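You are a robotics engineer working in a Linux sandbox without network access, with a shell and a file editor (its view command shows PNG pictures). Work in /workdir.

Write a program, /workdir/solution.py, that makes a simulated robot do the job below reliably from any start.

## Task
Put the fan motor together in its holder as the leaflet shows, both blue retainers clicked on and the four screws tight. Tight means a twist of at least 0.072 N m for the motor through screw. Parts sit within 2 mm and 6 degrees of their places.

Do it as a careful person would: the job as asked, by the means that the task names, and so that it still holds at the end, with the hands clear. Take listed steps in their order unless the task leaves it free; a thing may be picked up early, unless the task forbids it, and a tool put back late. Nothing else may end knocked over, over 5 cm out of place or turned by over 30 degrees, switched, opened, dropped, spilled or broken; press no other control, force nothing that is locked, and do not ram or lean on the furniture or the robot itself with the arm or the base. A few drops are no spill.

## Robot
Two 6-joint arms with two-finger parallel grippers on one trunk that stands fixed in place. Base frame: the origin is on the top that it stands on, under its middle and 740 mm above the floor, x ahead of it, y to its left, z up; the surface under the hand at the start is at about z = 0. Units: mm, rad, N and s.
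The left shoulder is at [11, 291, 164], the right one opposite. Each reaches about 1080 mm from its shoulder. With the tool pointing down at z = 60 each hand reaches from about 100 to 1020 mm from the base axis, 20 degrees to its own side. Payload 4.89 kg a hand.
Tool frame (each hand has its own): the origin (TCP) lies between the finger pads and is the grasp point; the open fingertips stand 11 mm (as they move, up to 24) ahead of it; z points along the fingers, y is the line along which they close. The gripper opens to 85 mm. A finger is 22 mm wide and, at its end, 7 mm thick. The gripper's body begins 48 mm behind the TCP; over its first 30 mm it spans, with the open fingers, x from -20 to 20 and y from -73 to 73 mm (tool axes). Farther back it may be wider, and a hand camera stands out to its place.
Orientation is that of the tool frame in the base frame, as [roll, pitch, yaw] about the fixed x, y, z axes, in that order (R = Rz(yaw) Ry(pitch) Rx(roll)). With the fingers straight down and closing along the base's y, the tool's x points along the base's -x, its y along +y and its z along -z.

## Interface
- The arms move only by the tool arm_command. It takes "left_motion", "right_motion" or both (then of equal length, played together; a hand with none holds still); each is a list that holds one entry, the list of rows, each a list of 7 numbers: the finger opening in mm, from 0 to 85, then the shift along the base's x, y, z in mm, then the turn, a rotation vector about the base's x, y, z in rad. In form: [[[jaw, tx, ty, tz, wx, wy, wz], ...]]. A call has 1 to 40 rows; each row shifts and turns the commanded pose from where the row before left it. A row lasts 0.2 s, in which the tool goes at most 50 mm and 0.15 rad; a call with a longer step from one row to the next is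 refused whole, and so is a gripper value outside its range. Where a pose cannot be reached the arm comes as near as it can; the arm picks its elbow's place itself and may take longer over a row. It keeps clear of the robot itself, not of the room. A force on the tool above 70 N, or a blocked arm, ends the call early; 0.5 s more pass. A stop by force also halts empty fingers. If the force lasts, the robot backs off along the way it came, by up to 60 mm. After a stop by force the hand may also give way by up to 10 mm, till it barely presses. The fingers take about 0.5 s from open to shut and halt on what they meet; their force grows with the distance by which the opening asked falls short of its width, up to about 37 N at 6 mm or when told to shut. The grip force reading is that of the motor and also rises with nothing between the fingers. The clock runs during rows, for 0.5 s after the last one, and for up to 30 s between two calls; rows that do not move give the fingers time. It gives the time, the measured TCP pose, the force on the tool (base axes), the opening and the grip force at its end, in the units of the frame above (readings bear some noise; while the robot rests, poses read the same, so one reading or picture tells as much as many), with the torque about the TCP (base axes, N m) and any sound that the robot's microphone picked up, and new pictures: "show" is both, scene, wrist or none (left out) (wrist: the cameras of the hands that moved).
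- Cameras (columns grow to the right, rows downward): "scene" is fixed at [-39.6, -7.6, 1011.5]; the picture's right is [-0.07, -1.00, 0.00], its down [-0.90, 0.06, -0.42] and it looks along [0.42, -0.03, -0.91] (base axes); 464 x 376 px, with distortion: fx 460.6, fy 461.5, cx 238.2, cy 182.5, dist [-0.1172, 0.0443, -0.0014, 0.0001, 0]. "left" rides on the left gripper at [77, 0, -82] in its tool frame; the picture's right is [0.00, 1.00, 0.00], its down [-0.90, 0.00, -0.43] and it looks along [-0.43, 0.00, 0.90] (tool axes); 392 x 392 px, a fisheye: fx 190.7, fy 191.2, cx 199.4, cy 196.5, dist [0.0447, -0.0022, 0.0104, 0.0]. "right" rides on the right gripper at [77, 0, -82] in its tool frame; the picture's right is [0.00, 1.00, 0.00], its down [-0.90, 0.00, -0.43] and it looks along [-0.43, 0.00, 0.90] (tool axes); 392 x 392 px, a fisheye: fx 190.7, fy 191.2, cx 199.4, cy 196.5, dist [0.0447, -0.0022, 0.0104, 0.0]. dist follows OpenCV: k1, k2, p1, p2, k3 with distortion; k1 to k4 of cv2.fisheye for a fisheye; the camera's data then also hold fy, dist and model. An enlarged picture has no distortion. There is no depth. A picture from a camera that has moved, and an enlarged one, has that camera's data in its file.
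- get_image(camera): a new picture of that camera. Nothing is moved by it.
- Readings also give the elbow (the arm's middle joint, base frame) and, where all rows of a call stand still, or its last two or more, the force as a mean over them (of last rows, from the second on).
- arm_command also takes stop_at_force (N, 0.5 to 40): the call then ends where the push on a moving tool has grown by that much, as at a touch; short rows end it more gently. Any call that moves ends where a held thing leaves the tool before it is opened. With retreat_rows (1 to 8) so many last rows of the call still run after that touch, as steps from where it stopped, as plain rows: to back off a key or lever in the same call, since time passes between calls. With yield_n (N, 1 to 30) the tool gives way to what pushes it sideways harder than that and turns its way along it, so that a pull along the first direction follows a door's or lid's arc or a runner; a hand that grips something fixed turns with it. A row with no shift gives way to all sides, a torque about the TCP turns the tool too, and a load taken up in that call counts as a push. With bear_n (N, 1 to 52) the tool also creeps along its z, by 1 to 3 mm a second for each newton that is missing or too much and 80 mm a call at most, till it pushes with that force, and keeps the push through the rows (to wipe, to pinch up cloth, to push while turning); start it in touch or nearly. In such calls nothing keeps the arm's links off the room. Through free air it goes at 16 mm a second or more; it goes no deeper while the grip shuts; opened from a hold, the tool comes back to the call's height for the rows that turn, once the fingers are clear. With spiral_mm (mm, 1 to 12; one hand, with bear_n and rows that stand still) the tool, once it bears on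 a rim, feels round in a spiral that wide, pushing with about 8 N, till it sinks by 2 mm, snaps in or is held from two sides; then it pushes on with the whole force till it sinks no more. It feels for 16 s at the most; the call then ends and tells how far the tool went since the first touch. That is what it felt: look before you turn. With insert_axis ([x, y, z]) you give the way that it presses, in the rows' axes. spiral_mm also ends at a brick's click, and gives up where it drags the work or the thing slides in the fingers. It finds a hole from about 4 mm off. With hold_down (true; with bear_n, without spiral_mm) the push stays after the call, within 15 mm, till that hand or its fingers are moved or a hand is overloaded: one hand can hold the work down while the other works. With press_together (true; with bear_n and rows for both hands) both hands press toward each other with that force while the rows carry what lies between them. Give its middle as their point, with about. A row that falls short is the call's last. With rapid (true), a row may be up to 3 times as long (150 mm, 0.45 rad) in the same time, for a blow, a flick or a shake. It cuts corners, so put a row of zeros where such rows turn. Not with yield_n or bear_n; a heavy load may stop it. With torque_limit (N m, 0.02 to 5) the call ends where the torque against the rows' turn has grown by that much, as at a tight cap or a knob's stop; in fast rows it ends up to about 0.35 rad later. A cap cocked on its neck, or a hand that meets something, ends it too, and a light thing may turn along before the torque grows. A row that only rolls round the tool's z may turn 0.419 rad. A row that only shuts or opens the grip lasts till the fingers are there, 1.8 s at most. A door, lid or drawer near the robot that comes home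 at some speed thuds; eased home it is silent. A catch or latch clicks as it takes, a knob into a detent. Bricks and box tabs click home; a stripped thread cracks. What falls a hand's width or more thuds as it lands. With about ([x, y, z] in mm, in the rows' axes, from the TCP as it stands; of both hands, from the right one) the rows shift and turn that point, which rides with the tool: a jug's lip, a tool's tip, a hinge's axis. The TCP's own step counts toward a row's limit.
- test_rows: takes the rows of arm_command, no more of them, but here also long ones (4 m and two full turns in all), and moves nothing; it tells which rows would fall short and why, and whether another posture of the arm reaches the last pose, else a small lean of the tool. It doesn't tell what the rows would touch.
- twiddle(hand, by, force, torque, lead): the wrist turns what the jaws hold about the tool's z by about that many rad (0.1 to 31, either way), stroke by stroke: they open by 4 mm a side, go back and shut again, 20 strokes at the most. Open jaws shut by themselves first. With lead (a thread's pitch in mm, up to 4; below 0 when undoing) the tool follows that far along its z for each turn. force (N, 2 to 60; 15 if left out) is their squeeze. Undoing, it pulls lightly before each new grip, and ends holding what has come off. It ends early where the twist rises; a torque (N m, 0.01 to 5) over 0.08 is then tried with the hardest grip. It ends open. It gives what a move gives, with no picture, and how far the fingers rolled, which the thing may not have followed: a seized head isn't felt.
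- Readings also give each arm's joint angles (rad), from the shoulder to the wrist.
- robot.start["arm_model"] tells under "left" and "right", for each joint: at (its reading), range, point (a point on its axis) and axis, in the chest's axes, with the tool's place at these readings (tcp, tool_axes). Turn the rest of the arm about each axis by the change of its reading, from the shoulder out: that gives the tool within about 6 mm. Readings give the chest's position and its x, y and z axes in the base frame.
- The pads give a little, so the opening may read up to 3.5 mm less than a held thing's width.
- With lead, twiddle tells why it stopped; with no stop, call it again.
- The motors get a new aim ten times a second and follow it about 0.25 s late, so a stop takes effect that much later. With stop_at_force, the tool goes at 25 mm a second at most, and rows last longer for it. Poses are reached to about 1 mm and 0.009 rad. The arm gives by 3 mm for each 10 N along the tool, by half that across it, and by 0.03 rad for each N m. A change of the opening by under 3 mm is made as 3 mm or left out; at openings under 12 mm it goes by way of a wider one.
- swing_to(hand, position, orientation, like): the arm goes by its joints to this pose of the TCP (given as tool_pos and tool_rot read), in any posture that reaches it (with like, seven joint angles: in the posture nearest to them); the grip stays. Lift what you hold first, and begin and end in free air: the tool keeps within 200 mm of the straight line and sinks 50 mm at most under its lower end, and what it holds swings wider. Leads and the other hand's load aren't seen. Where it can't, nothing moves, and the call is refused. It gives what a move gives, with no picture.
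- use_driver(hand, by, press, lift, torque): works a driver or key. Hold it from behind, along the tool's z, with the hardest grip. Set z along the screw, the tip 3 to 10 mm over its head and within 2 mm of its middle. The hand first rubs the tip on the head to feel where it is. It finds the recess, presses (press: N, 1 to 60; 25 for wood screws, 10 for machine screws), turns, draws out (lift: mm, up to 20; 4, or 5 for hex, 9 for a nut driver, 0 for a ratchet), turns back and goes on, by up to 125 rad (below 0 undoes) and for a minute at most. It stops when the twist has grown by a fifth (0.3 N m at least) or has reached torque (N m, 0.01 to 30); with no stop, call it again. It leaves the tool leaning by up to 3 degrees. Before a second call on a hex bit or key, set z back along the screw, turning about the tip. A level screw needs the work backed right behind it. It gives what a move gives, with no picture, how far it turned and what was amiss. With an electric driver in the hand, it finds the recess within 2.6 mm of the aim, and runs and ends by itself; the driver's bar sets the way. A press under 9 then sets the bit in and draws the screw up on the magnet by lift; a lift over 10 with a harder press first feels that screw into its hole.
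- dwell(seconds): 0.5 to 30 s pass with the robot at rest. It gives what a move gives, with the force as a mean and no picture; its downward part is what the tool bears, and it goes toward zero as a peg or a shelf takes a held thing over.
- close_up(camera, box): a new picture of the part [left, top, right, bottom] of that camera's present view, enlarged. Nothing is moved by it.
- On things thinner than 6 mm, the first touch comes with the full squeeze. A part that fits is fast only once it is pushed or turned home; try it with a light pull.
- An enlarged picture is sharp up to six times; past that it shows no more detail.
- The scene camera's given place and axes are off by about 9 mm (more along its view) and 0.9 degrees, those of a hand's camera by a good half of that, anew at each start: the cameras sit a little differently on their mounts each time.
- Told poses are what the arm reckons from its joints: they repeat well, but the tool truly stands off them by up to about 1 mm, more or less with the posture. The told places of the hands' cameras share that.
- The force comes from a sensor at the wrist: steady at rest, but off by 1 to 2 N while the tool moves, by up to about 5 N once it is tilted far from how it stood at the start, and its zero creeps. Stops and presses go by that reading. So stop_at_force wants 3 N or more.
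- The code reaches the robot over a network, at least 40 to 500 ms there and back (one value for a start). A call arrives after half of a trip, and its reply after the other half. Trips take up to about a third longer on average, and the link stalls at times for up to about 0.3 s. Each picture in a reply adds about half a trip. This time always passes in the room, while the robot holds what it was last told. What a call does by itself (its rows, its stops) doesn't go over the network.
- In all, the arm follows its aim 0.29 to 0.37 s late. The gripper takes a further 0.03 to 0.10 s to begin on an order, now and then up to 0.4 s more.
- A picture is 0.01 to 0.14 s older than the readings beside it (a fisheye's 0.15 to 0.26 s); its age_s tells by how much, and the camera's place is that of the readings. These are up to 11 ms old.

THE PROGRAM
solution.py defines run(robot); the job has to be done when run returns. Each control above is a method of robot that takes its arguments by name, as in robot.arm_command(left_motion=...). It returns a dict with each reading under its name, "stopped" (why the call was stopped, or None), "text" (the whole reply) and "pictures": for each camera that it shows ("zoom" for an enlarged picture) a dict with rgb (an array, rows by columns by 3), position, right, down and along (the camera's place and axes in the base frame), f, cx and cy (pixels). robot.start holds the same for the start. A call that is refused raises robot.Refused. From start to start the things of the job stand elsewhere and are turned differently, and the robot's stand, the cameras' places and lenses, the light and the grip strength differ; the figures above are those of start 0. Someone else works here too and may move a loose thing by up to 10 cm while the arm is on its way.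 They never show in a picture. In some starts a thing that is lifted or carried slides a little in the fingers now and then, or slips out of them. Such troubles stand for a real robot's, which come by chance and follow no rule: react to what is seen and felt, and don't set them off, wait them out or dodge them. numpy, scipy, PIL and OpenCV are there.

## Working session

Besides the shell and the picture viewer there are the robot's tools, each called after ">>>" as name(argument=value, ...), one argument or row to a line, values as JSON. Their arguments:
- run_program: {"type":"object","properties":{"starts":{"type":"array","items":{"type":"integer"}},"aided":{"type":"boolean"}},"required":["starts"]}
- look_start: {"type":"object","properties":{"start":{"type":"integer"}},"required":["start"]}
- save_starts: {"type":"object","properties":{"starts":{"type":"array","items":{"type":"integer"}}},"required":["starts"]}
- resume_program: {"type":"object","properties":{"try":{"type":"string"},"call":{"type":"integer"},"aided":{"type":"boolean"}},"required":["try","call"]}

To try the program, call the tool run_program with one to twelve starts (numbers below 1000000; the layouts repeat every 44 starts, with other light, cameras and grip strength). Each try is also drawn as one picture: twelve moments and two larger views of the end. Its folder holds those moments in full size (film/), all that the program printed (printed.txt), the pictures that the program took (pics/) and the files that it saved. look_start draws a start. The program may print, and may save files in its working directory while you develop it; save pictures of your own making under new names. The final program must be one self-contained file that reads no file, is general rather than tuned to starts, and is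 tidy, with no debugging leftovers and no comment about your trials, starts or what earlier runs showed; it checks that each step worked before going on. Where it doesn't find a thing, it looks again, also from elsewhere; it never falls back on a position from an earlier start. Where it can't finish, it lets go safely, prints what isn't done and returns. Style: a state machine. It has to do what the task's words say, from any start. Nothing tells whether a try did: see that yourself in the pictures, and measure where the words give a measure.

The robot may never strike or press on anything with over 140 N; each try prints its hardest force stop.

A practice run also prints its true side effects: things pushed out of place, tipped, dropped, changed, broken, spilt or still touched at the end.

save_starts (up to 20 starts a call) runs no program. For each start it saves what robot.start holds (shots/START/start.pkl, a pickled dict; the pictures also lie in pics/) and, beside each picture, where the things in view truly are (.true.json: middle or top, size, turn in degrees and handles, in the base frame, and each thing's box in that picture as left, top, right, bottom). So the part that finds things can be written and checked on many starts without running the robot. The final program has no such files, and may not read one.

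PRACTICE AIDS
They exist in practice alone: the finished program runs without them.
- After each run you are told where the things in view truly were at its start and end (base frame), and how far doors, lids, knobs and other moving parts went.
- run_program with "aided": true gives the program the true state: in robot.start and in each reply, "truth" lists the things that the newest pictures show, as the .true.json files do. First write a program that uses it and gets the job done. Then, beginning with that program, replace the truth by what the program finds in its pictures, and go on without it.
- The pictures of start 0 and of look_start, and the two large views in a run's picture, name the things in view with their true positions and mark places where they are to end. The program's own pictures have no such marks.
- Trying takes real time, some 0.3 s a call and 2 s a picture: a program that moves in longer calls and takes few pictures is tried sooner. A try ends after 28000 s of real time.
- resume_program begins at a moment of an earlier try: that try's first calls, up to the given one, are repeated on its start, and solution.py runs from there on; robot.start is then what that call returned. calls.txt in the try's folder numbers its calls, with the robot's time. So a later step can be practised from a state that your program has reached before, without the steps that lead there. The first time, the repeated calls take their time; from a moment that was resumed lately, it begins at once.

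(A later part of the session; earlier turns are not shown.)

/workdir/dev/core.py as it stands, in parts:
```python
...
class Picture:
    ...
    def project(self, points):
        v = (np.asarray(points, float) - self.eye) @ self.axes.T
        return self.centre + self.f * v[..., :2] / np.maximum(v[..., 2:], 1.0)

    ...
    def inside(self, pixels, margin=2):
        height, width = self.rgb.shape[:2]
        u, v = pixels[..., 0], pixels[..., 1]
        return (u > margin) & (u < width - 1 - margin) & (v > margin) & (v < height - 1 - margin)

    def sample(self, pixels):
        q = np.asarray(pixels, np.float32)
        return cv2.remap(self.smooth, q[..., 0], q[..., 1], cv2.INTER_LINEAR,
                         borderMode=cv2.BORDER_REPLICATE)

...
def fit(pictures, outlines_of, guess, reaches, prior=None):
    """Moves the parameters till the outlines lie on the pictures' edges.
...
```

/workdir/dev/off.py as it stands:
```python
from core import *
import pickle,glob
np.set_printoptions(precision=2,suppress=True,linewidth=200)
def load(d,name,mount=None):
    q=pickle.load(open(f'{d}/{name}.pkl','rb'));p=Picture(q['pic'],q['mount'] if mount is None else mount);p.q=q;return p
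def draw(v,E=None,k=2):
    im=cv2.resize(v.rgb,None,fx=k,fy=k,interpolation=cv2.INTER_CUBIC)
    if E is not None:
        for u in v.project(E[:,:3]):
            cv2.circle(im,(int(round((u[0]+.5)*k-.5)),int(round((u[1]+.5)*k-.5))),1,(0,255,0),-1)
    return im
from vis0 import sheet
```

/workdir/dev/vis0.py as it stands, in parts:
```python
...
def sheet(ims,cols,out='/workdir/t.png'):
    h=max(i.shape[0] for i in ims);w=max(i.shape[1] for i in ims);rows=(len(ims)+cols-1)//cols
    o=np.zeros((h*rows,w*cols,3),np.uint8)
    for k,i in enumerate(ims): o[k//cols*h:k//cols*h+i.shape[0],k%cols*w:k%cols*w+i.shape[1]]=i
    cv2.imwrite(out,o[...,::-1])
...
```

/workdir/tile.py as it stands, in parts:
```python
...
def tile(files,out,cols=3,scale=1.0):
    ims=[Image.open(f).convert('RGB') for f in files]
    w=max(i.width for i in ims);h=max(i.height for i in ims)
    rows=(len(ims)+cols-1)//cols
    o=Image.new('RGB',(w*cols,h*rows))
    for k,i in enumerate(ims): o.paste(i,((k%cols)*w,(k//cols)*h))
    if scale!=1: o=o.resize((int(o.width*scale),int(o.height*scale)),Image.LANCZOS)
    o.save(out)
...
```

>>> run_program(
  starts=[0,1,2,3,4,5,6,7,8,9],
  aided=true,
)

```text
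start 0: the program ran to its end; ended at 24 s after 21 calls; force stops 0; side effects: none; picture: runs/020_start0/film.png
truly, at the start (base frame, mm): rear end shield middle [160.0, -6.0, 17.0], turned 100.0 degrees; wound stator middle [261.0, 200.0, 21.0], turned 173.0 degrees; front end shield middle [437.0, 94.0, 18.0], turned 31.0 degrees; motor rotor middle [377.0, 213.0, 78.0], turned 143.0 degrees; black spacer sleeve middle [234.0, -220.0, 5.0], turned 45.0 degrees; oil felt ring middle [229.0, -64.0, 5.0], turned -110.0 degrees; bronze bush middle [165.0, -142.0, 6.0], turned -128.0 degrees; red thrust washer middle [183.0, -193.0, 2.0], turned -98.0 degrees; oil felt ring middle [267.0, 92.0, 5.0], turned 158.0 degrees; bronze bush middle [448.0, -21.0, 6.0], turned 33.0 degrees; red thrust washer middle [315.0, -348.0, 2.0], turned -104.0 degrees; blue bearing retainer middle [156.0, -300.0, 5.0], turned 89.0 degrees; blue bearing retainer middle [382.0, -115.0, 5.0], turned -115.0 degrees; motor through screw middle [410.0, -190.0, 30.0], turned -90.0 degrees; motor through screw middle [410.0, -220.0, 30.0], turned -90.0 degrees; motor through screw middle [410.0, -250.0, 30.0], turned -90.0 degrees
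truly, at the end (base frame, mm): rear end shield middle [160.0, -6.0, 17.0], turned 100.0 degrees; wound stator middle [261.0, 200.0, 21.0], turned 173.0 degrees; front end shield middle [437.0, 94.0, 18.0], turned 31.0 degrees; motor rotor middle [377.0, 213.0, 78.0], turned 143.0 degrees; black spacer sleeve middle [234.0, -220.0, 5.0], turned 45.0 degrees; oil felt ring middle [229.0, -64.0, 5.0], turned -110.0 degrees; bronze bush middle [165.0, -142.0, 6.0], turned -128.0 degrees; red thrust washer middle [183.0, -193.0, 2.0], turned -98.0 degrees; oil felt ring middle [267.0, 92.0, 5.0], turned 158.0 degrees; bronze bush middle [448.0, -21.0, 6.0], turned 33.0 degrees; red thrust washer middle [315.0, -348.0, 2.0], turned -104.0 degrees; blue bearing retainer middle [156.0, -300.0, 5.0], turned 89.0 degrees; blue bearing retainer middle [382.0, -115.0, 5.0], turned -115.0 degrees; motor through screw middle [410.0, -190.0, 30.0], turned -90.0 degrees; motor through screw middle [410.0, -220.0, 30.0], turned -90.0 degrees; motor through screw middle [410.0, -250.0, 30.0], turned -90.0 degrees

start 1: the program ran to its end; ended at 15 s after 21 calls; force stops 0; side effects: none; picture: runs/020_start1/film.png
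truly, at the start (base frame, mm): rear end shield middle [417.0, -106.0, 17.0], turned 4.0 degrees; wound stator middle [197.0, 126.0, 21.0], turned 178.0 degrees; front end shield middle [219.0, 263.0, 18.0], turned 117.0 degrees; motor rotor middle [394.0, 26.0, 17.0], turned -99.0 degrees; black spacer sleeve middle [412.0, -278.0, 5.0], turned 112.0 degrees; oil felt ring middle [282.0, -189.0, 5.0], turned -174.0 degrees; bronze bush middle [259.0, -126.0, 6.0], turned -164.0 degrees; red thrust washer middle [195.0, -319.0, 2.0], turned -106.0 degrees; oil felt ring middle [81.0, -55.0, 5.0], turned -65.0 degrees; bronze bush middle [136.0, -61.0, 6.0], turned 146.0 degrees; red thrust washer middle [169.0, -271.0, 2.0], turned -83.0 degrees; blue bearing retainer middle [267.0, 65.0, 5.0], turned 39.0 degrees; blue bearing retainer middle [413.0, -207.0, 5.0], turned 148.0 degrees; motor through screw middle [360.0, -190.0, 30.0], turned -90.0 degrees; motor through screw middle [360.0, -220.0, 30.0], turned -90.0 degrees; motor through screw middle [360.0, -250.0, 30.0], turned -90.0 degrees
truly, at the end (base frame, mm): rear end shield middle [417.0, -106.0, 17.0], turned 4.0 degrees; wound stator middle [197.0, 126.0, 21.0], turned 178.0 degrees; front end shield middle [219.0, 263.0, 18.0], turned 117.0 degrees; motor rotor middle [394.0, 26.0, 17.0], turned -99.0 degrees; black spacer sleeve middle [412.0, -278.0, 5.0], turned 112.0 degrees; oil felt ring middle [282.0, -189.0, 5.0], turned -174.0 degrees; bronze bush middle [259.0, -126.0, 6.0], turned -164.0 degrees; red thrust washer middle [195.0, -319.0, 2.0], turned -106.0 degrees; oil felt ring middle [81.0, -55.0, 5.0], turned -65.0 degrees; bronze bush middle [136.0, -61.0, 6.0], turned 146.0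 degrees; red thrust washer middle [169.0, -271.0, 2.0], turned -83.0 degrees; blue bearing retainer middle [267.0, 65.0, 5.0], turned 39.0 degrees; blue bearing retainer middle [413.0, -207.0, 5.0], turned 148.0 degrees; motor through screw middle [360.0, -190.0, 30.0], turned -90.0 degrees; motor through screw middle [360.0, -220.0, 30.0], turned -90.0 degrees; motor through screw middle [360.0, -250.0, 30.0], turned -90.0 degrees

start 2: the program ran to its end; ended at 15 s after 21 calls; force stops 0; side effects: none; picture: runs/020_start2/film.png
truly, at the start (base frame, mm): rear end shield middle [321.0, 284.0, 17.0], turned 6.0 degrees; wound stator middle [371.0, 106.0, 21.0], turned -25.0 degrees; front end shield middle [168.0, 215.0, 18.0], turned 22.0 degrees; motor rotor middle [164.0, 67.0, 17.0], turned 146.0 degrees; black spacer sleeve middle [430.0, 21.0, 5.0], turned -120.0 degrees; oil felt ring middle [303.0, -439.0, 5.0], turned 153.0 degrees; bronze bush middle [511.0, 42.0, 6.0], turned -6.0 degrees; red thrust washer middle [348.0, -252.0, 2.0], turned -116.0 degrees; oil felt ring middle [485.0, 114.0, 5.0], turned -44.0 degrees; bronze bush middle [421.0, -95.0, 6.0], turned 99.0 degrees; red thrust washer middle [300.0, -245.0, 2.0], turned -79.0 degrees; blue bearing retainer middle [501.0, -142.0, 5.0], turned -173.0 degrees; blue bearing retainer middle [182.0, -345.0, 5.0], turned -103.0 degrees; motor through screw middle [410.0, -190.0, 30.0], turned -90.0 degrees; motor through screw middle [410.0, -220.0, 30.0], turned -90.0 degrees; motor through screw middle [410.0, -250.0, 30.0], turned -90.0 degrees
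truly, at the end (base frame, mm): rear end shield middle [321.0, 284.0, 17.0], turned 6.0 degrees; wound stator middle [371.0, 106.0, 21.0], turned -25.0 degrees; front end shield middle [168.0, 215.0, 18.0], turned 22.0 degrees; motor rotor middle [164.0, 67.0, 17.0], turned 146.0 degrees; black spacer sleeve middle [430.0, 21.0, 5.0], turned -120.0 degrees; oil felt ring middle [303.0, -439.0, 5.0], turned 153.0 degrees; bronze bush middle [511.0, 42.0, 6.0], turned -6.0 degrees; red thrust washer middle [348.0, -252.0, 2.0], turned -116.0 degrees; oil felt ring middle [485.0, 114.0, 5.0], turned -44.0 degrees; bronze bush middle [421.0, -95.0, 6.0], turned 99.0 degrees; red thrust washer middle [300.0, -245.0, 2.0], turned -79.0 degrees; blue bearing retainer middle [501.0, -142.0, 5.0], turned -173.0 degrees; blue bearing retainer middle [182.0, -345.0, 5.0], turned -103.0 degrees; motor through screw middle [410.0, -190.0, 30.0], turned -90.0 degrees; motor through screw middle [410.0, -220.0, 30.0], turned -90.0 degrees; motor through screw middle [410.0, -250.0, 30.0], turned -90.0 degrees

start 3: the program ran to its end; ended at 17 s after 21 calls; force stops 0; side effects: none; picture: runs/020_start3/film.png
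truly, at the start (base frame, mm): rear end shield middle [122.0, 268.0, 17.0], turned -168.0 degrees; wound stator middle [343.0, 108.0, 21.0], turned 179.0 degrees; front end shield middle [223.0, 311.0, 18.0], turned 90.0 degrees; motor rotor middle [347.0, -60.0, 17.0], turned -27.0 degrees; black spacer sleeve middle [85.0, 93.0, 5.0], turned 12.0 degrees; oil felt ring middle [170.0, -76.0, 5.0], turned 128.0 degrees; bronze bush middle [429.0, -305.0, 6.0], turned -51.0 degrees; red thrust washer middle [153.0, -318.0, 2.0], turned -65.0 degrees; oil felt ring middle [315.0, -171.0, 5.0], turned 147.0 degrees; bronze bush middle [194.0, -437.0, 6.0], turned -106.0 degrees; red thrust washer middle [309.0, -316.0, 2.0], turned -75.0 degrees; blue bearing retainer middle [435.0, -183.0, 5.0], turned -86.0 degrees; blue bearing retainer middle [176.0, -206.0, 5.0], turned 48.0 degrees; motor through screw middle [360.0, -190.0, 30.0], turned -90.0 degrees; motor through screw middle [360.0, -220.0, 30.0], turned -90.0 degrees; motor through screw middle [360.0, -250.0, 30.0], turned -90.0 degrees
truly, at the end (base frame, mm): rear end shield middle [122.0, 268.0, 17.0], turned -168.0 degrees; wound stator middle [343.0, 108.0, 21.0], turned 179.0 degrees; front end shield middle [223.0, 311.0, 18.0], turned 90.0 degrees; motor rotor middle [347.0, -60.0, 17.0], turned -27.0 degrees; black spacer sleeve middle [85.0, 93.0, 5.0], turned 12.0 degrees; oil felt ring middle [170.0, -76.0, 5.0], turned 128.0 degrees; bronze bush middle [429.0, -305.0, 6.0], turned -51.0 degrees; red thrust washer middle [153.0, -318.0, 2.0], turned -65.0 degrees; oil felt ring middle [315.0, -171.0, 5.0], turned 147.0 degrees; bronze bush middle [194.0, -437.0, 6.0], turned -106.0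 degrees; red thrust washer middle [309.0, -316.0, 2.0], turned -75.0 degrees; blue bearing retainer middle [435.0, -183.0, 5.0], turned -86.0 degrees; blue bearing retainer middle [176.0, -206.0, 5.0], turned 48.0 degrees; motor through screw middle [360.0, -190.0, 30.0], turned -90.0 degrees; motor through screw middle [360.0, -220.0, 30.0], turned -90.0 degrees; motor through screw middle [360.0, -250.0, 30.0], turned -90.0 degrees

start 4: the program ran to its end; ended at 14 s after 21 calls; force stops 0; side effects: none; picture: runs/020_start4/film.png
truly, at the start (base frame, mm): rear end shield middle [305.0, 152.0, 17.0], turned 30.0 degrees; wound stator middle [377.0, 345.0, 21.0], turned 138.0 degrees; front end shield middle [137.0, 250.0, 18.0], turned 16.0 degrees; motor rotor middle [483.0, 46.0, 17.0], turned -149.0 degrees; black spacer sleeve middle [226.0, -135.0, 5.0], turned -81.0 degrees; oil felt ring middle [220.0, -309.0, 5.0], turned 112.0 degrees; bronze bush middle [452.0, -39.0, 6.0], turned -19.0 degrees; red thrust washer middle [276.0, -246.0, 2.0], turned -94.0 degrees; oil felt ring middle [273.0, -143.0, 5.0], turned 54.0 degrees; bronze bush middle [268.0, -312.0, 6.0], turned 38.0 degrees; red thrust washer middle [273.0, -187.0, 2.0], turned -93.0 degrees; blue bearing retainer middle [478.0, -210.0, 5.0], turned -79.0 degrees; blue bearing retainer middle [393.0, -27.0, 5.0], turned 118.0 degrees; motor through screw middle [410.0, -140.0, 30.0], turned -90.0 degrees; motor through screw middle [410.0, -170.0, 30.0], turned -90.0 degrees; motor through screw middle [410.0, -200.0, 30.0], turned -90.0 degrees
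truly, at the end (base frame, mm): rear end shield middle [305.0, 152.0, 17.0], turned 30.0 degrees; wound stator middle [377.0, 345.0, 21.0], turned 138.0 degrees; front end shield middle [137.0, 250.0, 18.0], turned 16.0 degrees; motor rotor middle [483.0, 46.0, 17.0], turned -149.0 degrees; black spacer sleeve middle [226.0, -135.0, 5.0], turned -81.0 degrees; oil felt ring middle [220.0, -309.0, 5.0], turned 112.0 degrees; bronze bush middle [452.0, -39.0, 6.0], turned -19.0 degrees; red thrust washer middle [276.0, -246.0, 2.0], turned -94.0 degrees; oil felt ring middle [273.0, -143.0, 5.0], turned 54.0 degrees; bronze bush middle [268.0, -312.0, 6.0], turned 38.0 degrees; red thrust washer middle [273.0, -187.0, 2.0], turned -93.0 degrees; blue bearing retainer middle [478.0, -210.0, 5.0], turned -79.0 degrees; blue bearing retainer middle [393.0, -27.0, 5.0], turned 118.0 degrees; motor through screw middle [410.0, -140.0, 30.0], turned -90.0 degrees; motor through screw middle [410.0, -170.0, 30.0], turned -90.0 degrees; motor through screw middle [410.0, -200.0, 30.0], turned -90.0 degrees

start 5: the program ran to its end; ended at 11 s after 21 calls; force stops 0; side effects: none; picture: runs/020_start5/film.png
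truly, at the start (base frame, mm): rear end shield middle [471.0, 64.0, 17.0], turned -171.0 degrees; wound stator middle [140.0, 76.0, 21.0], turned -131.0 degrees; front end shield middle [240.0, 332.0, 18.0], turned 3.0 degrees; motor rotor middle [456.0, 174.0, 17.0], turned 73.0 degrees; black spacer sleeve middle [431.0, -34.0, 5.0], turned 94.0 degrees; oil felt ring middle [196.0, -33.0, 5.0], turned 10.0 degrees; bronze bush middle [295.0, -59.0, 6.0], turned 2.0 degrees; red thrust washer middle [200.0, -93.0, 2.0], turned -87.0 degrees; oil felt ring middle [311.0, 265.0, 5.0], turned -133.0 degrees; bronze bush middle [247.0, -286.0, 6.0], turned -68.0 degrees; red thrust washer middle [207.0, -154.0, 2.0], turned -65.0 degrees; blue bearing retainer middle [252.0, 200.0, 5.0], turned -96.0 degrees; blue bearing retainer middle [241.0, 32.0, 5.0], turned 52.0 degrees; motor through screw middle [410.0, -90.0, 30.0], turned -90.0 degrees; motor through screw middle [410.0, -120.0, 30.0], turned -90.0 degrees; motor through screw middle [410.0, -150.0, 30.0], turned -90.0 degrees
truly, at the end (base frame, mm): rear end shield middle [471.0, 64.0, 17.0], turned -171.0 degrees; wound stator middle [140.0, 76.0, 21.0], turned -131.0 degrees; front end shield middle [240.0, 332.0, 18.0], turned 3.0 degrees; motor rotor middle [456.0, 174.0, 17.0], turned 73.0 degrees; black spacer sleeve middle [431.0, -34.0, 5.0], turned 94.0 degrees; oil felt ring middle [196.0, -33.0, 5.0], turned 10.0 degrees; bronze bush middle [295.0, -59.0, 6.0], turned 2.0 degrees; red thrust washer middle [200.0, -93.0, 2.0], turned -87.0 degrees; oil felt ring middle [311.0, 265.0, 5.0], turned -133.0 degrees; bronze bush middle [247.0, -286.0, 6.0], turned -68.0 degrees; red thrust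 washer middle [207.0, -154.0, 2.0], turned -65.0 degrees; blue bearing retainer middle [252.0, 200.0, 5.0], turned -96.0 degrees; blue bearing retainer middle [241.0, 32.0, 5.0], turned 52.0 degrees; motor through screw middle [410.0, -90.0, 30.0], turned -90.0 degrees; motor through screw middle [410.0, -120.0, 30.0], turned -90.0 degrees; motor through screw middle [410.0, -150.0, 30.0], turned -90.0 degrees

start 6: the program ran to its end; ended at 17 s after 21 calls; force stops 0; side effects: none; picture: runs/020_start6/film.png
truly, at the start (base frame, mm): rear end shield middle [148.0, 35.0, 17.0], turned 82.0 degrees; wound stator middle [429.0, 160.0, 21.0], turned 70.0 degrees; front end shield middle [257.0, 142.0, 18.0], turned -163.0 degrees; motor rotor middle [384.0, -10.0, 17.0], turned 52.0 degrees; black spacer sleeve middle [248.0, -320.0, 5.0], turned -163.0 degrees; oil felt ring middle [325.0, -165.0, 5.0], turned -88.0 degrees; bronze bush middle [447.0, -287.0, 6.0], turned 159.0 degrees; red thrust washer middle [259.0, -406.0, 2.0], turned -102.0 degrees; oil felt ring middle [200.0, -233.0, 5.0], turned -12.0 degrees; bronze bush middle [411.0, -289.0, 6.0], turned -78.0 degrees; red thrust washer middle [197.0, -283.0, 2.0], turned -113.0 degrees; blue bearing retainer middle [169.0, -457.0, 5.0], turned 117.0 degrees; blue bearing retainer middle [276.0, -243.0, 5.0], turned -79.0 degrees; motor through screw middle [360.0, -240.0, 30.0], turned -90.0 degrees; motor through screw middle [360.0, -270.0, 30.0], turned -90.0 degrees; motor through screw middle [360.0, -300.0, 30.0], turned -90.0 degrees
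truly, at the end (base frame, mm): rear end shield middle [148.0, 35.0, 17.0], turned 82.0 degrees; wound stator middle [429.0, 160.0, 21.0], turned 70.0 degrees; front end shield middle [257.0, 142.0, 18.0], turned -163.0 degrees; motor rotor middle [384.0, -10.0, 17.0], turned 52.0 degrees; black spacer sleeve middle [248.0, -320.0, 5.0], turned -163.0 degrees; oil felt ring middle [325.0, -165.0, 5.0], turned -88.0 degrees; bronze bush middle [447.0, -287.0, 6.0], turned 159.0 degrees; red thrust washer middle [259.0, -406.0, 2.0], turned -102.0 degrees; oil felt ring middle [200.0, -233.0, 5.0], turned -12.0 degrees; bronze bush middle [411.0, -289.0, 6.0], turned -78.0 degrees; red thrust washer middle [197.0, -283.0, 2.0], turned -113.0 degrees; blue bearing retainer middle [169.0, -457.0, 5.0], turned 117.0 degrees; blue bearing retainer middle [276.0, -243.0, 5.0], turned -79.0 degrees; motor through screw middle [360.0, -240.0, 30.0], turned -90.0 degrees; motor through screw middle [360.0, -270.0, 30.0], turned -90.0 degrees; motor through screw middle [360.0, -300.0, 30.0], turned -90.0 degrees

start 7: the program ran to its end; ended at 16 s after 21 calls; force stops 0; side effects: none; picture: runs/020_start7/film.png
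truly, at the start (base frame, mm): rear end shield middle [371.0, 86.0, 17.0], turned 116.0 degrees; wound stator middle [197.0, 51.0, 21.0], turned -159.0 degrees; front end shield middle [196.0, 217.0, 18.0], turned -90.0 degrees; motor rotor middle [489.0, 299.0, 16.0], turned -61.0 degrees; black spacer sleeve middle [180.0, -218.0, 5.0], turned -34.0 degrees; oil felt ring middle [459.0, 102.0, 5.0], turned 149.0 degrees; bronze bush middle [259.0, -264.0, 6.0], turned 9.0 degrees; red thrust washer middle [320.0, -183.0, 2.0], turned -76.0 degrees; oil felt ring middle [236.0, -216.0, 5.0], turned 17.0 degrees; bronze bush middle [171.0, -126.0, 6.0], turned 22.0 degrees; red thrust washer middle [360.0, -325.0, 2.0], turned -99.0 degrees; blue bearing retainer middle [291.0, -123.0, 5.0], turned -73.0 degrees; blue bearing retainer middle [228.0, -112.0, 5.0], turned -158.0 degrees; motor through screw middle [410.0, -190.0, 30.0], turned -90.0 degrees; motor through screw middle [410.0, -220.0, 30.0], turned -90.0 degrees; motor through screw middle [410.0, -250.0, 30.0], turned -90.0 degrees
truly, at the end (base frame, mm): rear end shield middle [371.0, 86.0, 17.0], turned 116.0 degrees; wound stator middle [197.0, 51.0, 21.0], turned -159.0 degrees; front end shield middle [196.0, 217.0, 18.0], turned -90.0 degrees; motor rotor middle [489.0, 299.0, 16.0], turned -61.0 degrees; black spacer sleeve middle [180.0, -218.0, 5.0], turned -34.0 degrees; oil felt ring middle [459.0, 102.0, 5.0], turned 149.0 degrees; bronze bush middle [259.0, -264.0, 6.0], turned 9.0 degrees; red thrust washer middle [320.0, -183.0, 2.0], turned -76.0 degrees; oil felt ring middle [236.0, -216.0, 5.0], turned 17.0 degrees; bronze bush middle [171.0, -126.0, 6.0], turned 22.0 degrees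; red thrust washer middle [360.0, -325.0, 2.0], turned -99.0 degrees; blue bearing retainer middle [291.0, -123.0, 5.0], turned -73.0 degrees; blue bearing retainer middle [228.0, -112.0, 5.0], turned -158.0 degrees; motor through screw middle [410.0, -190.0, 30.0], turned -90.0 degrees; motor through screw middle [410.0, -220.0, 30.0], turned -90.0 degrees; motor through screw middle [410.0, -250.0, 30.0], turned -90.0 degrees

start 8: the program ran to its end; ended at 18 s after 21 calls; force stops 0; side effects: none; picture: runs/020_start8/film.png
truly, at the start (base frame, mm): rear end shield middle [376.0, 124.0, 17.0], turned -37.0 degrees; wound stator middle [252.0, -139.0, 21.0], turned -16.0 degrees; front end shield middle [426.0, 307.0, 18.0], turned -120.0 degrees; motor rotor middle [215.0, 215.0, 17.0], turned 66.0 degrees; black spacer sleeve middle [316.0, -198.0, 5.0], turned 95.0 degrees; oil felt ring middle [304.0, -271.0, 5.0], turned 92.0 degrees; bronze bush middle [353.0, -249.0, 6.0], turned -58.0 degrees; red thrust washer middle [224.0, -220.0, 2.0], turned -124.0 degrees; oil felt ring middle [128.0, -137.0, 5.0], turned -81.0 degrees; bronze bush middle [440.0, 38.0, 6.0], turned -107.0 degrees; red thrust washer middle [351.0, -317.0, 7.0], turned -95.0 degrees; blue bearing retainer middle [299.0, -378.0, 5.0], turned -24.0 degrees; blue bearing retainer middle [433.0, -81.0, 5.0], turned 154.0 degrees; motor through screw middle [410.0, -190.0, 30.0], turned -90.0 degrees; motor through screw middle [410.0, -220.0, 30.0], turned -90.0 degrees; motor through screw middle [410.0, -250.0, 30.0], turned -90.0 degrees
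truly, at the end (base frame, mm): rear end shield middle [376.0, 124.0, 17.0], turned -37.0 degrees; wound stator middle [252.0, -139.0, 21.0], turned -16.0 degrees; front end shield middle [426.0, 307.0, 18.0], turned -120.0 degrees; motor rotor middle [215.0, 215.0, 17.0], turned 66.0 degrees; black spacer sleeve middle [316.0, -198.0, 5.0], turned 95.0 degrees; oil felt ring middle [304.0, -271.0, 5.0], turned 92.0 degrees; bronze bush middle [353.0, -249.0, 6.0], turned -58.0 degrees; red thrust washer middle [224.0, -220.0, 2.0], turned -124.0 degrees; oil felt ring middle [128.0, -137.0, 5.0], turned -81.0 degrees; bronze bush middle [440.0, 38.0, 6.0], turned -107.0 degrees; red thrust washer middle [351.0, -317.0, 7.0], turned -95.0 degrees; blue bearing retainer middle [299.0, -378.0, 5.0], turned -24.0 degrees; blue bearing retainer middle [433.0, -81.0, 5.0], turned 154.0 degrees; motor through screw middle [410.0, -190.0, 30.0], turned -90.0 degrees; motor through screw middle [410.0, -220.0, 30.0], turned -90.0 degrees; motor through screw middle [410.0, -250.0, 30.0], turned -90.0 degrees

start 9: the program ran to its end; ended at 12 s after 21 calls; force stops 0; side effects: none; picture: runs/020_start9/film.png
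truly, at the start (base frame, mm): rear end shield middle [469.0, -98.0, 17.0], turned 127.0 degrees; wound stator middle [473.0, 150.0, 21.0], turned -17.0 degrees; front end shield middle [222.0, 137.0, 18.0], turned -74.0 degrees; motor rotor middle [318.0, 284.0, 17.0], turned 98.0 degrees; black spacer sleeve middle [262.0, -142.0, 5.0], turned -64.0 degrees; oil felt ring middle [117.0, -239.0, 5.0], turned -179.0 degrees; bronze bush middle [405.0, 30.0, 6.0], turned -124.0 degrees; red thrust washer middle [236.0, -353.0, 2.0], turned -70.0 degrees; oil felt ring middle [381.0, 100.0, 5.0], turned 69.0 degrees; bronze bush middle [357.0, -225.0, 6.0], turned 92.0 degrees; red thrust washer middle [282.0, -229.0, 2.0], turned -64.0 degrees; blue bearing retainer middle [497.0, -186.0, 5.0], turned -6.0 degrees; motor through screw middle [410.0, -190.0, 30.0], turned -90.0 degrees; motor through screw middle [410.0, -220.0, 30.0], turned -90.0 degrees; motor through screw middle [410.0, -250.0, 30.0], turned -90.0 degrees; motor through screw middle [410.0, -280.0, 30.0], turned -90.0 degrees
truly, at the end (base frame, mm): rear end shield middle [469.0, -98.0, 17.0], turned 127.0 degrees; wound stator middle [473.0, 150.0, 21.0], turned -17.0 degrees; front end shield middle [222.0, 137.0, 18.0], turned -74.0 degrees; motor rotor middle [318.0, 284.0, 17.0], turned 98.0 degrees; black spacer sleeve middle [262.0, -142.0, 5.0], turned -64.0 degrees; oil felt ring middle [117.0, -239.0, 5.0], turned -179.0 degrees; bronze bush middle [405.0, 30.0, 6.0], turned -124.0 degrees; red thrust washer middle [236.0, -353.0, 2.0], turned -70.0 degrees; oil felt ring middle [381.0, 100.0, 5.0], turned 69.0 degrees; bronze bush middle [357.0, -225.0, 6.0], turned 92.0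 degrees; red thrust washer middle [282.0, -229.0, 2.0], turned -64.0 degrees; blue bearing retainer middle [497.0, -186.0, 5.0], turned -6.0 degrees; blue bearing retainer middle [161.0, -315.0, 5.0], turned -96.0 degrees; motor through screw middle [410.0, -190.0, 30.0], turned -90.0 degrees; motor through screw middle [410.0, -220.0, 30.0], turned -90.0 degrees; motor through screw middle [410.0, -250.0, 30.0], turned -90.0 degrees
```

```bash
cd /workdir/dev; for s in 0 1 2 3 4 5 6 7 8 9; do head -1 ../runs/020_start$s/log.txt; done; cat > m7.py <<'EOF'
from off import *
import sys
def mosaic(s,res=1.3):
    X,Y=np.meshgrid(np.arange(640,-20,-res),np.arange(520,-520,-res),indexing='ij');out=np.zeros(X.shape+(3,),np.uint8);best=np.full(X.shape,1e9)
    for f in glob.glob(f'../runs/020_start{s}/v_*.pkl'):
        n=f.split('/')[-1][:-4];p=load(f'../runs/020_start{s}',n);cx,cy=map(int,n.split('_')[1:])
        uv=p.project(np.stack([X,Y,0*X],-1));d=np.where(p.inside(uv),np.hypot(X-cx,Y-cy),1e9);m=d<best
        out[m]=p.sample(uv)[m];best[m]=d[m]
    return out
sheet([mosaic(int(s)) for s in sys.argv[1:]],2)
EOF
python3 m7.py 1 3 6 8; cp ../runs/020_start0/pole.png ../t2.png
```

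```text
[553.2  90.1 310.9] [ 534.9 -337.5  326. ]
[560.3  23.5 269.5] [ 275.  -273.9  333.2]
[530.8 182.2 275.6] [ 562.5 -319.7  294.5]
[384.3 -59.1 308.4] [ 364.7 -506.8  273. ]
[630.2 208.7 291.6] [ 581.3 -354.   271.6]
[606.9 221.9 331.1] [ 507.3 -239.4  356.6]
[475.1  -4.3 295. ] [ 359.1 -431.4  345.9]
[556.6  65.8 326. ] [ 571.  -342.   331.8]
[606.6 187.9 248.2] [ 581.3 -310.   268.5]
[559.3  40.9 259.9] [ 583.5 -455.3  294.1]
```

View /workdir/t.png

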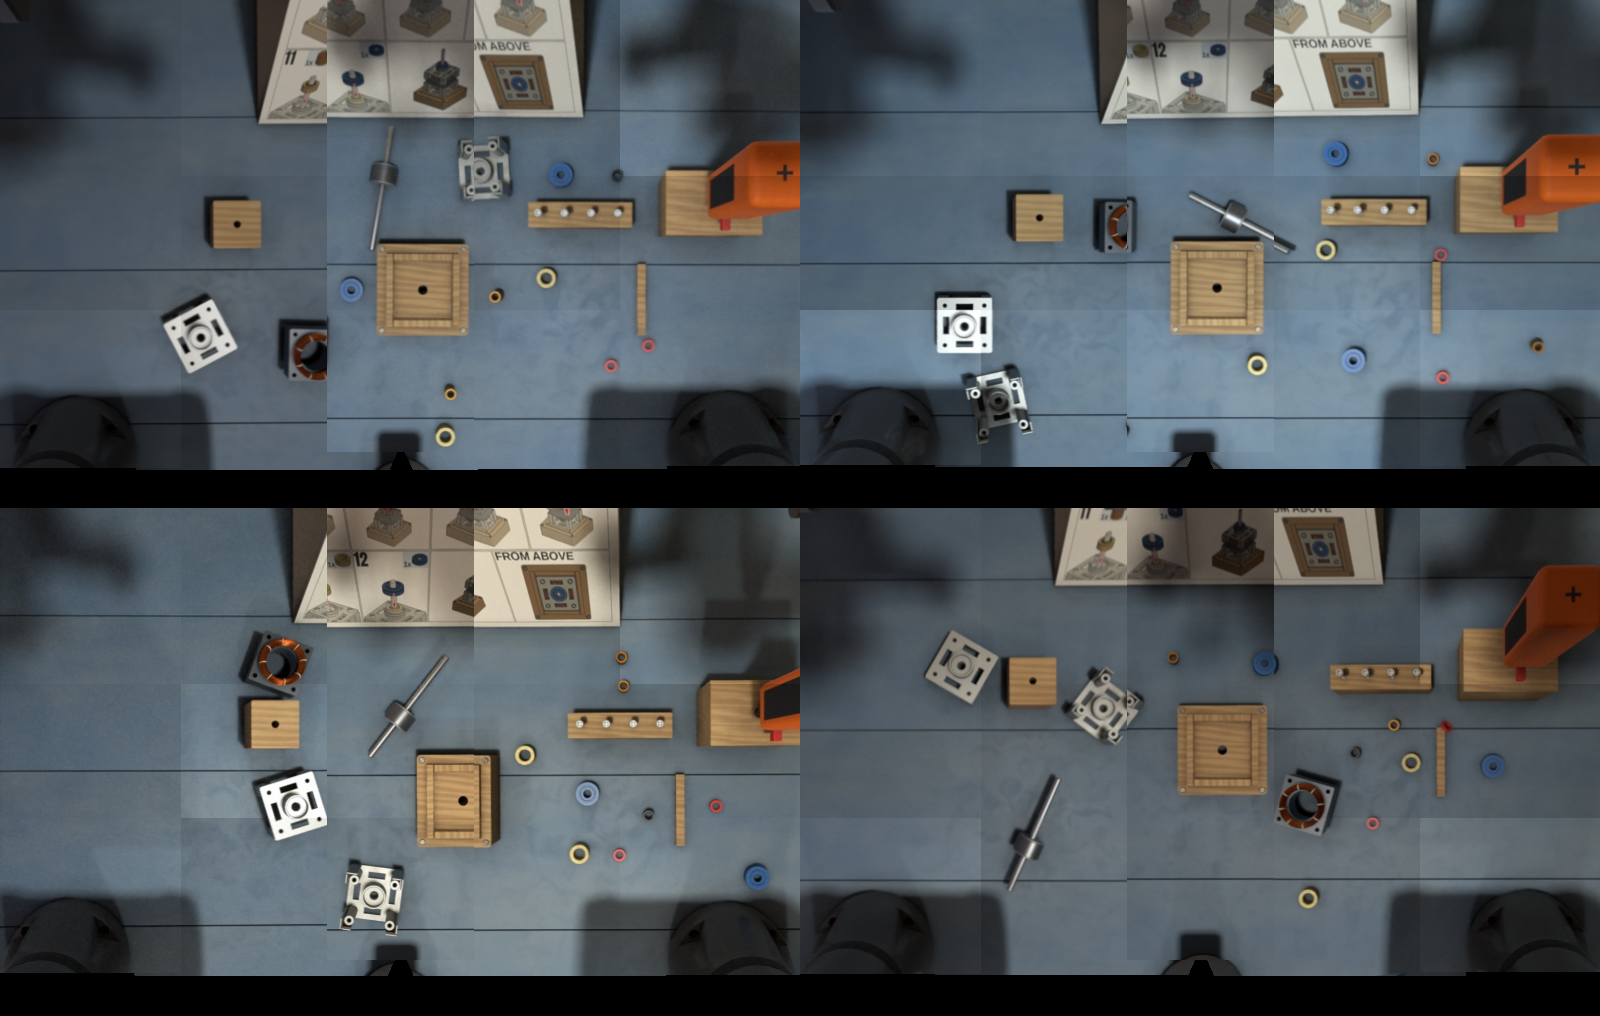

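View /workdir/t2.png

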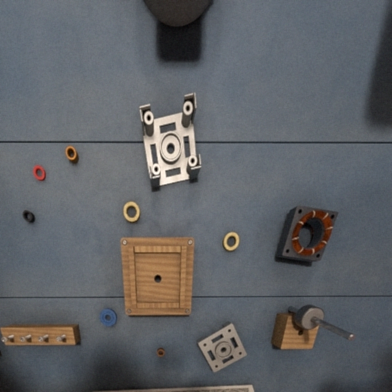

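```bash
cd /workdir; mkdir -p src; cat > src/a_geometry.py <<'EOF'
import itertools

import cv2
import numpy as np
from numpy.lib.stride_tricks import sliding_window_view
from scipy.optimize import least_squares
from scipy.spatial.transform import Rotation

PI = np.pi
UP = np.array([0.0, 0.0, 1.0])


class Trouble(Exception):
    """A step did not go as planned; the state machine decides what follows."""


# ---------------------------------------------------------------- geometry
# A pose is a 4 x 4 matrix; lengths are in mm, angles in rad.

def norm(v):
    return float(np.linalg.norm(v))


def unit(v):
    return v / (np.linalg.norm(v, axis=-1, keepdims=True) + 1e-12)


def wrap(angle, period=2 * PI):
    return (angle + period / 2) % period - period / 2


def at(xy, z):
    return np.array([xy[0], xy[1], z], float)


def turn(vector):
    return cv2.Rodrigues(np.array(vector, float))[0]


def posed(position, yaw=0.0, tilt=0.0):
    """The pose at position whose z is tilted towards the azimuth yaw."""
    pose = np.eye(4)
    pose[:3, :3], pose[:3, 3] = turn([0, 0, yaw]) @ turn([0, tilt, 0]), position
    return pose


def tool_pose(position, yaw, lean=0.0):
    """Fingers down, turned by yaw, then leant about their closing line (> 0: camera low)."""
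    return posed(position, yaw, PI - lean)


def yaw_and_lean(tool):
    yaw = np.arctan2(-tool[0, 1], tool[1, 1])
    return yaw, np.arctan2(tool[0, 2] * np.cos(yaw) + tool[1, 2] * np.sin(yaw), -tool[2, 2])


def shifted(pose, shift):
    pose = pose.copy()
    pose[:3, 3] += shift
    return pose


def apply(pose, points):
    return np.asarray(points, float) @ pose[:3, :3].T + pose[:3, 3]


def inverse(pose):
    return np.linalg.inv(pose)


def yaw_of(pose):
    return np.arctan2(pose[1, 0], pose[0, 0])


def tilt_of(pose):
    return np.arccos(np.clip(pose[2, 2], -1, 1))


def grid(*ranges):
    return np.array(list(itertools.product(*ranges)), float)


# An outline is an array of edge points, one row each: x, y, z and the edge's direction.

def circle(radius, z, centre=(0.0, 0.0), n=None):
    n = n or 4 * int(2.5 + radius / 2)
    a = 2 * PI * (np.arange(n) + 0.5) / n
    return np.stack([centre[0] + radius * np.cos(a), centre[1] + radius * np.sin(a),
                     np.full(n, z), -np.sin(a), np.cos(a), np.zeros(n)], 1)


def line(a, b, n=None):
    a, b = np.array(a, float), np.array(b, float)
    n = n or int(2 + norm(b - a) / 6)
    t = (np.arange(n)[:, None] + 0.5) / n
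    return np.hstack([a + (b - a) * t, np.tile(unit(b - a), (n, 1))])


def rectangle(half_x, half_y, z, centre=(0.0, 0.0)):
    corners = [(centre[0] + i * half_x, centre[1] + k * half_y, z)
               for i, k in ((1, 1), (-1, 1), (-1, -1), (1, -1), (1, 1))]
    return np.vstack([line(a, b) for a, b in zip(corners, corners[1:])])


def placed(outline, pose):
    return np.hstack([apply(pose, outline[:, :3]), outline[:, 3:] @ pose[:3, :3].T])


def fourfold(*pieces):
    return np.vstack([placed(np.vstack(pieces), posed(0.0, k * PI / 2)) for k in range(4)])


class Shape:
    """What a camera sees of a thing: fixed edges, and those of a solid of revolution about z
    whose profile is a list of (radius, height) corners."""

    def __init__(self, *edges, profile=()):
        self.profile = np.array(profile, float).reshape(-1, 2)
        self.edges = np.vstack([*edges, *(circle(r, z) for r, z in profile if r > 0)])
        self.section = np.zeros((1700, 330), np.uint8)
        if profile:
            cv2.fillPoly(self.section, [np.int32(self.profile * 10 + 10.5)], 1)
            self.section = cv2.erode(self.section, np.ones((3, 3)))

    def outline(self, pose, eye):
        """The edges that show from eye, with the thing at pose."""
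        eye = apply(inverse(pose), eye)
        pieces = [self.edges]
        for (r, low), (r2, high) in zip(self.profile, self.profile[1:]):
            if r == r2 and high > low + 2 and norm(eye[:2]) > r + 5:
                for a in np.arctan2(eye[1], eye[0]) + np.arccos(r / norm(eye[:2])) * np.array([1, -1]):
                    pieces.append(line(*((r * np.cos(a), r * np.sin(a), z) for z in (low, high))))
        points = np.vstack(pieces)
        sight = points[:, None, :3] + unit(eye - points[:, None, :3]) * np.geomspace(0.4, 70, 24)[:, None]
        row = np.clip(sight[..., 2] * 10 + 10.5, 0, 1699).astype(int)
        column = np.clip(np.hypot(sight[..., 0], sight[..., 1]) * 10 + 10.5, 0, 329).astype(int)
        return placed(points[~self.section[row, column].any(1)], pose)


def ring(inner, outer, height, inner_bevel, outer_bevel):
    i, o = inner_bevel, outer_bevel
    return Shape(profile=[(inner, i), (inner + i, 0), (outer - o, 0), (outer, o), (outer, height - o),
                          (outer - o, height), (inner + i, height), (inner, height - i)])
EOF
cd dev; cat > prof.py <<'EOF'
import sys;sys.path.insert(0,'../src')
from a_geometry import *
from off import load,draw,sheet,fit
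np.set_printoptions(precision=2,suppress=True,linewidth=200)
def ft(w): return np.sqrt(57.5**2-(w/2-5.5)**2)-33
ims=[]
for D,n,zg,sh in (('008','bush_held',30.9,ring(4.25,7,12,.85,.5)),('009','felt_held',30.3,ring(7.5,12,10,.7,.7)),('012','w_held',24.7,ring(4.25,8,4,1,.6)),('014','sleeve_held',29.5,ring(4.3,7,10,.9,.5)),
  ('011','ret_held',27.1,Shape(profile=[(13,0),(15,0),(15,7),(14,8.5),(10.5,8.5),(10.5,11),(8.7,11),(8.7,9),(5.5,9),(4.8,8.3),(4.8,7),(13,7)])),('011','ret_table',None,None)):
    p=load(f'../runs/{D}_start0',n)
    if sh is None: sh=last;pose=posed([287.3,-129,0])
    else: pose=posed(p.q['p']-[0,0,zg])
    last=sh
    x,q=fit([p],lambda x:[sh.outline(pose,p.eye)+[*x,0,0,0,0]],[0,0],[8,5,3,2]);print(n,x,q)
    E=sh.outline(shifted(pose,[*x,0]),p.eye);c=p.project(pose[:3,3]+[*x,5]);r=sh.profile[:,0].max()*1.25*p.f/norm(p.eye-pose[:3,3]);k=260/r
    M=np.float32([[k,0,260-k*c[0]],[0,k,260-k*c[1]]]);im=cv2.warpAffine(p.rgb,M,(520,520),flags=cv2.INTER_CUBIC)
    im=np.uint8(255*(im/max(np.percentile(im,99.5),1)).clip(0,1)**0.7)
    for u in p.project(E[:,:3])@M[:,:2].T+M[:,2]: cv2.circle(im,(int(round(u[0])),int(round(u[1]))),1,(0,255,0),-1)
    ims.append(im)
sheet(ims,3)
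EOF
python3 prof.py
```

```text
bush_held [-0.06  0.07] 0.5825242718446602
felt_held [ 0.17 -0.05] 0.3958333333333333
w_held [ 0.61 -0.21] 0.35454545454545455
sleeve_held [ 0.66 -0.18] 0.7156862745098039
ret_held [0.91 0.17] 0.46296296296296297
ret_table [ 0.5  -0.05] 0.3920704845814978
```

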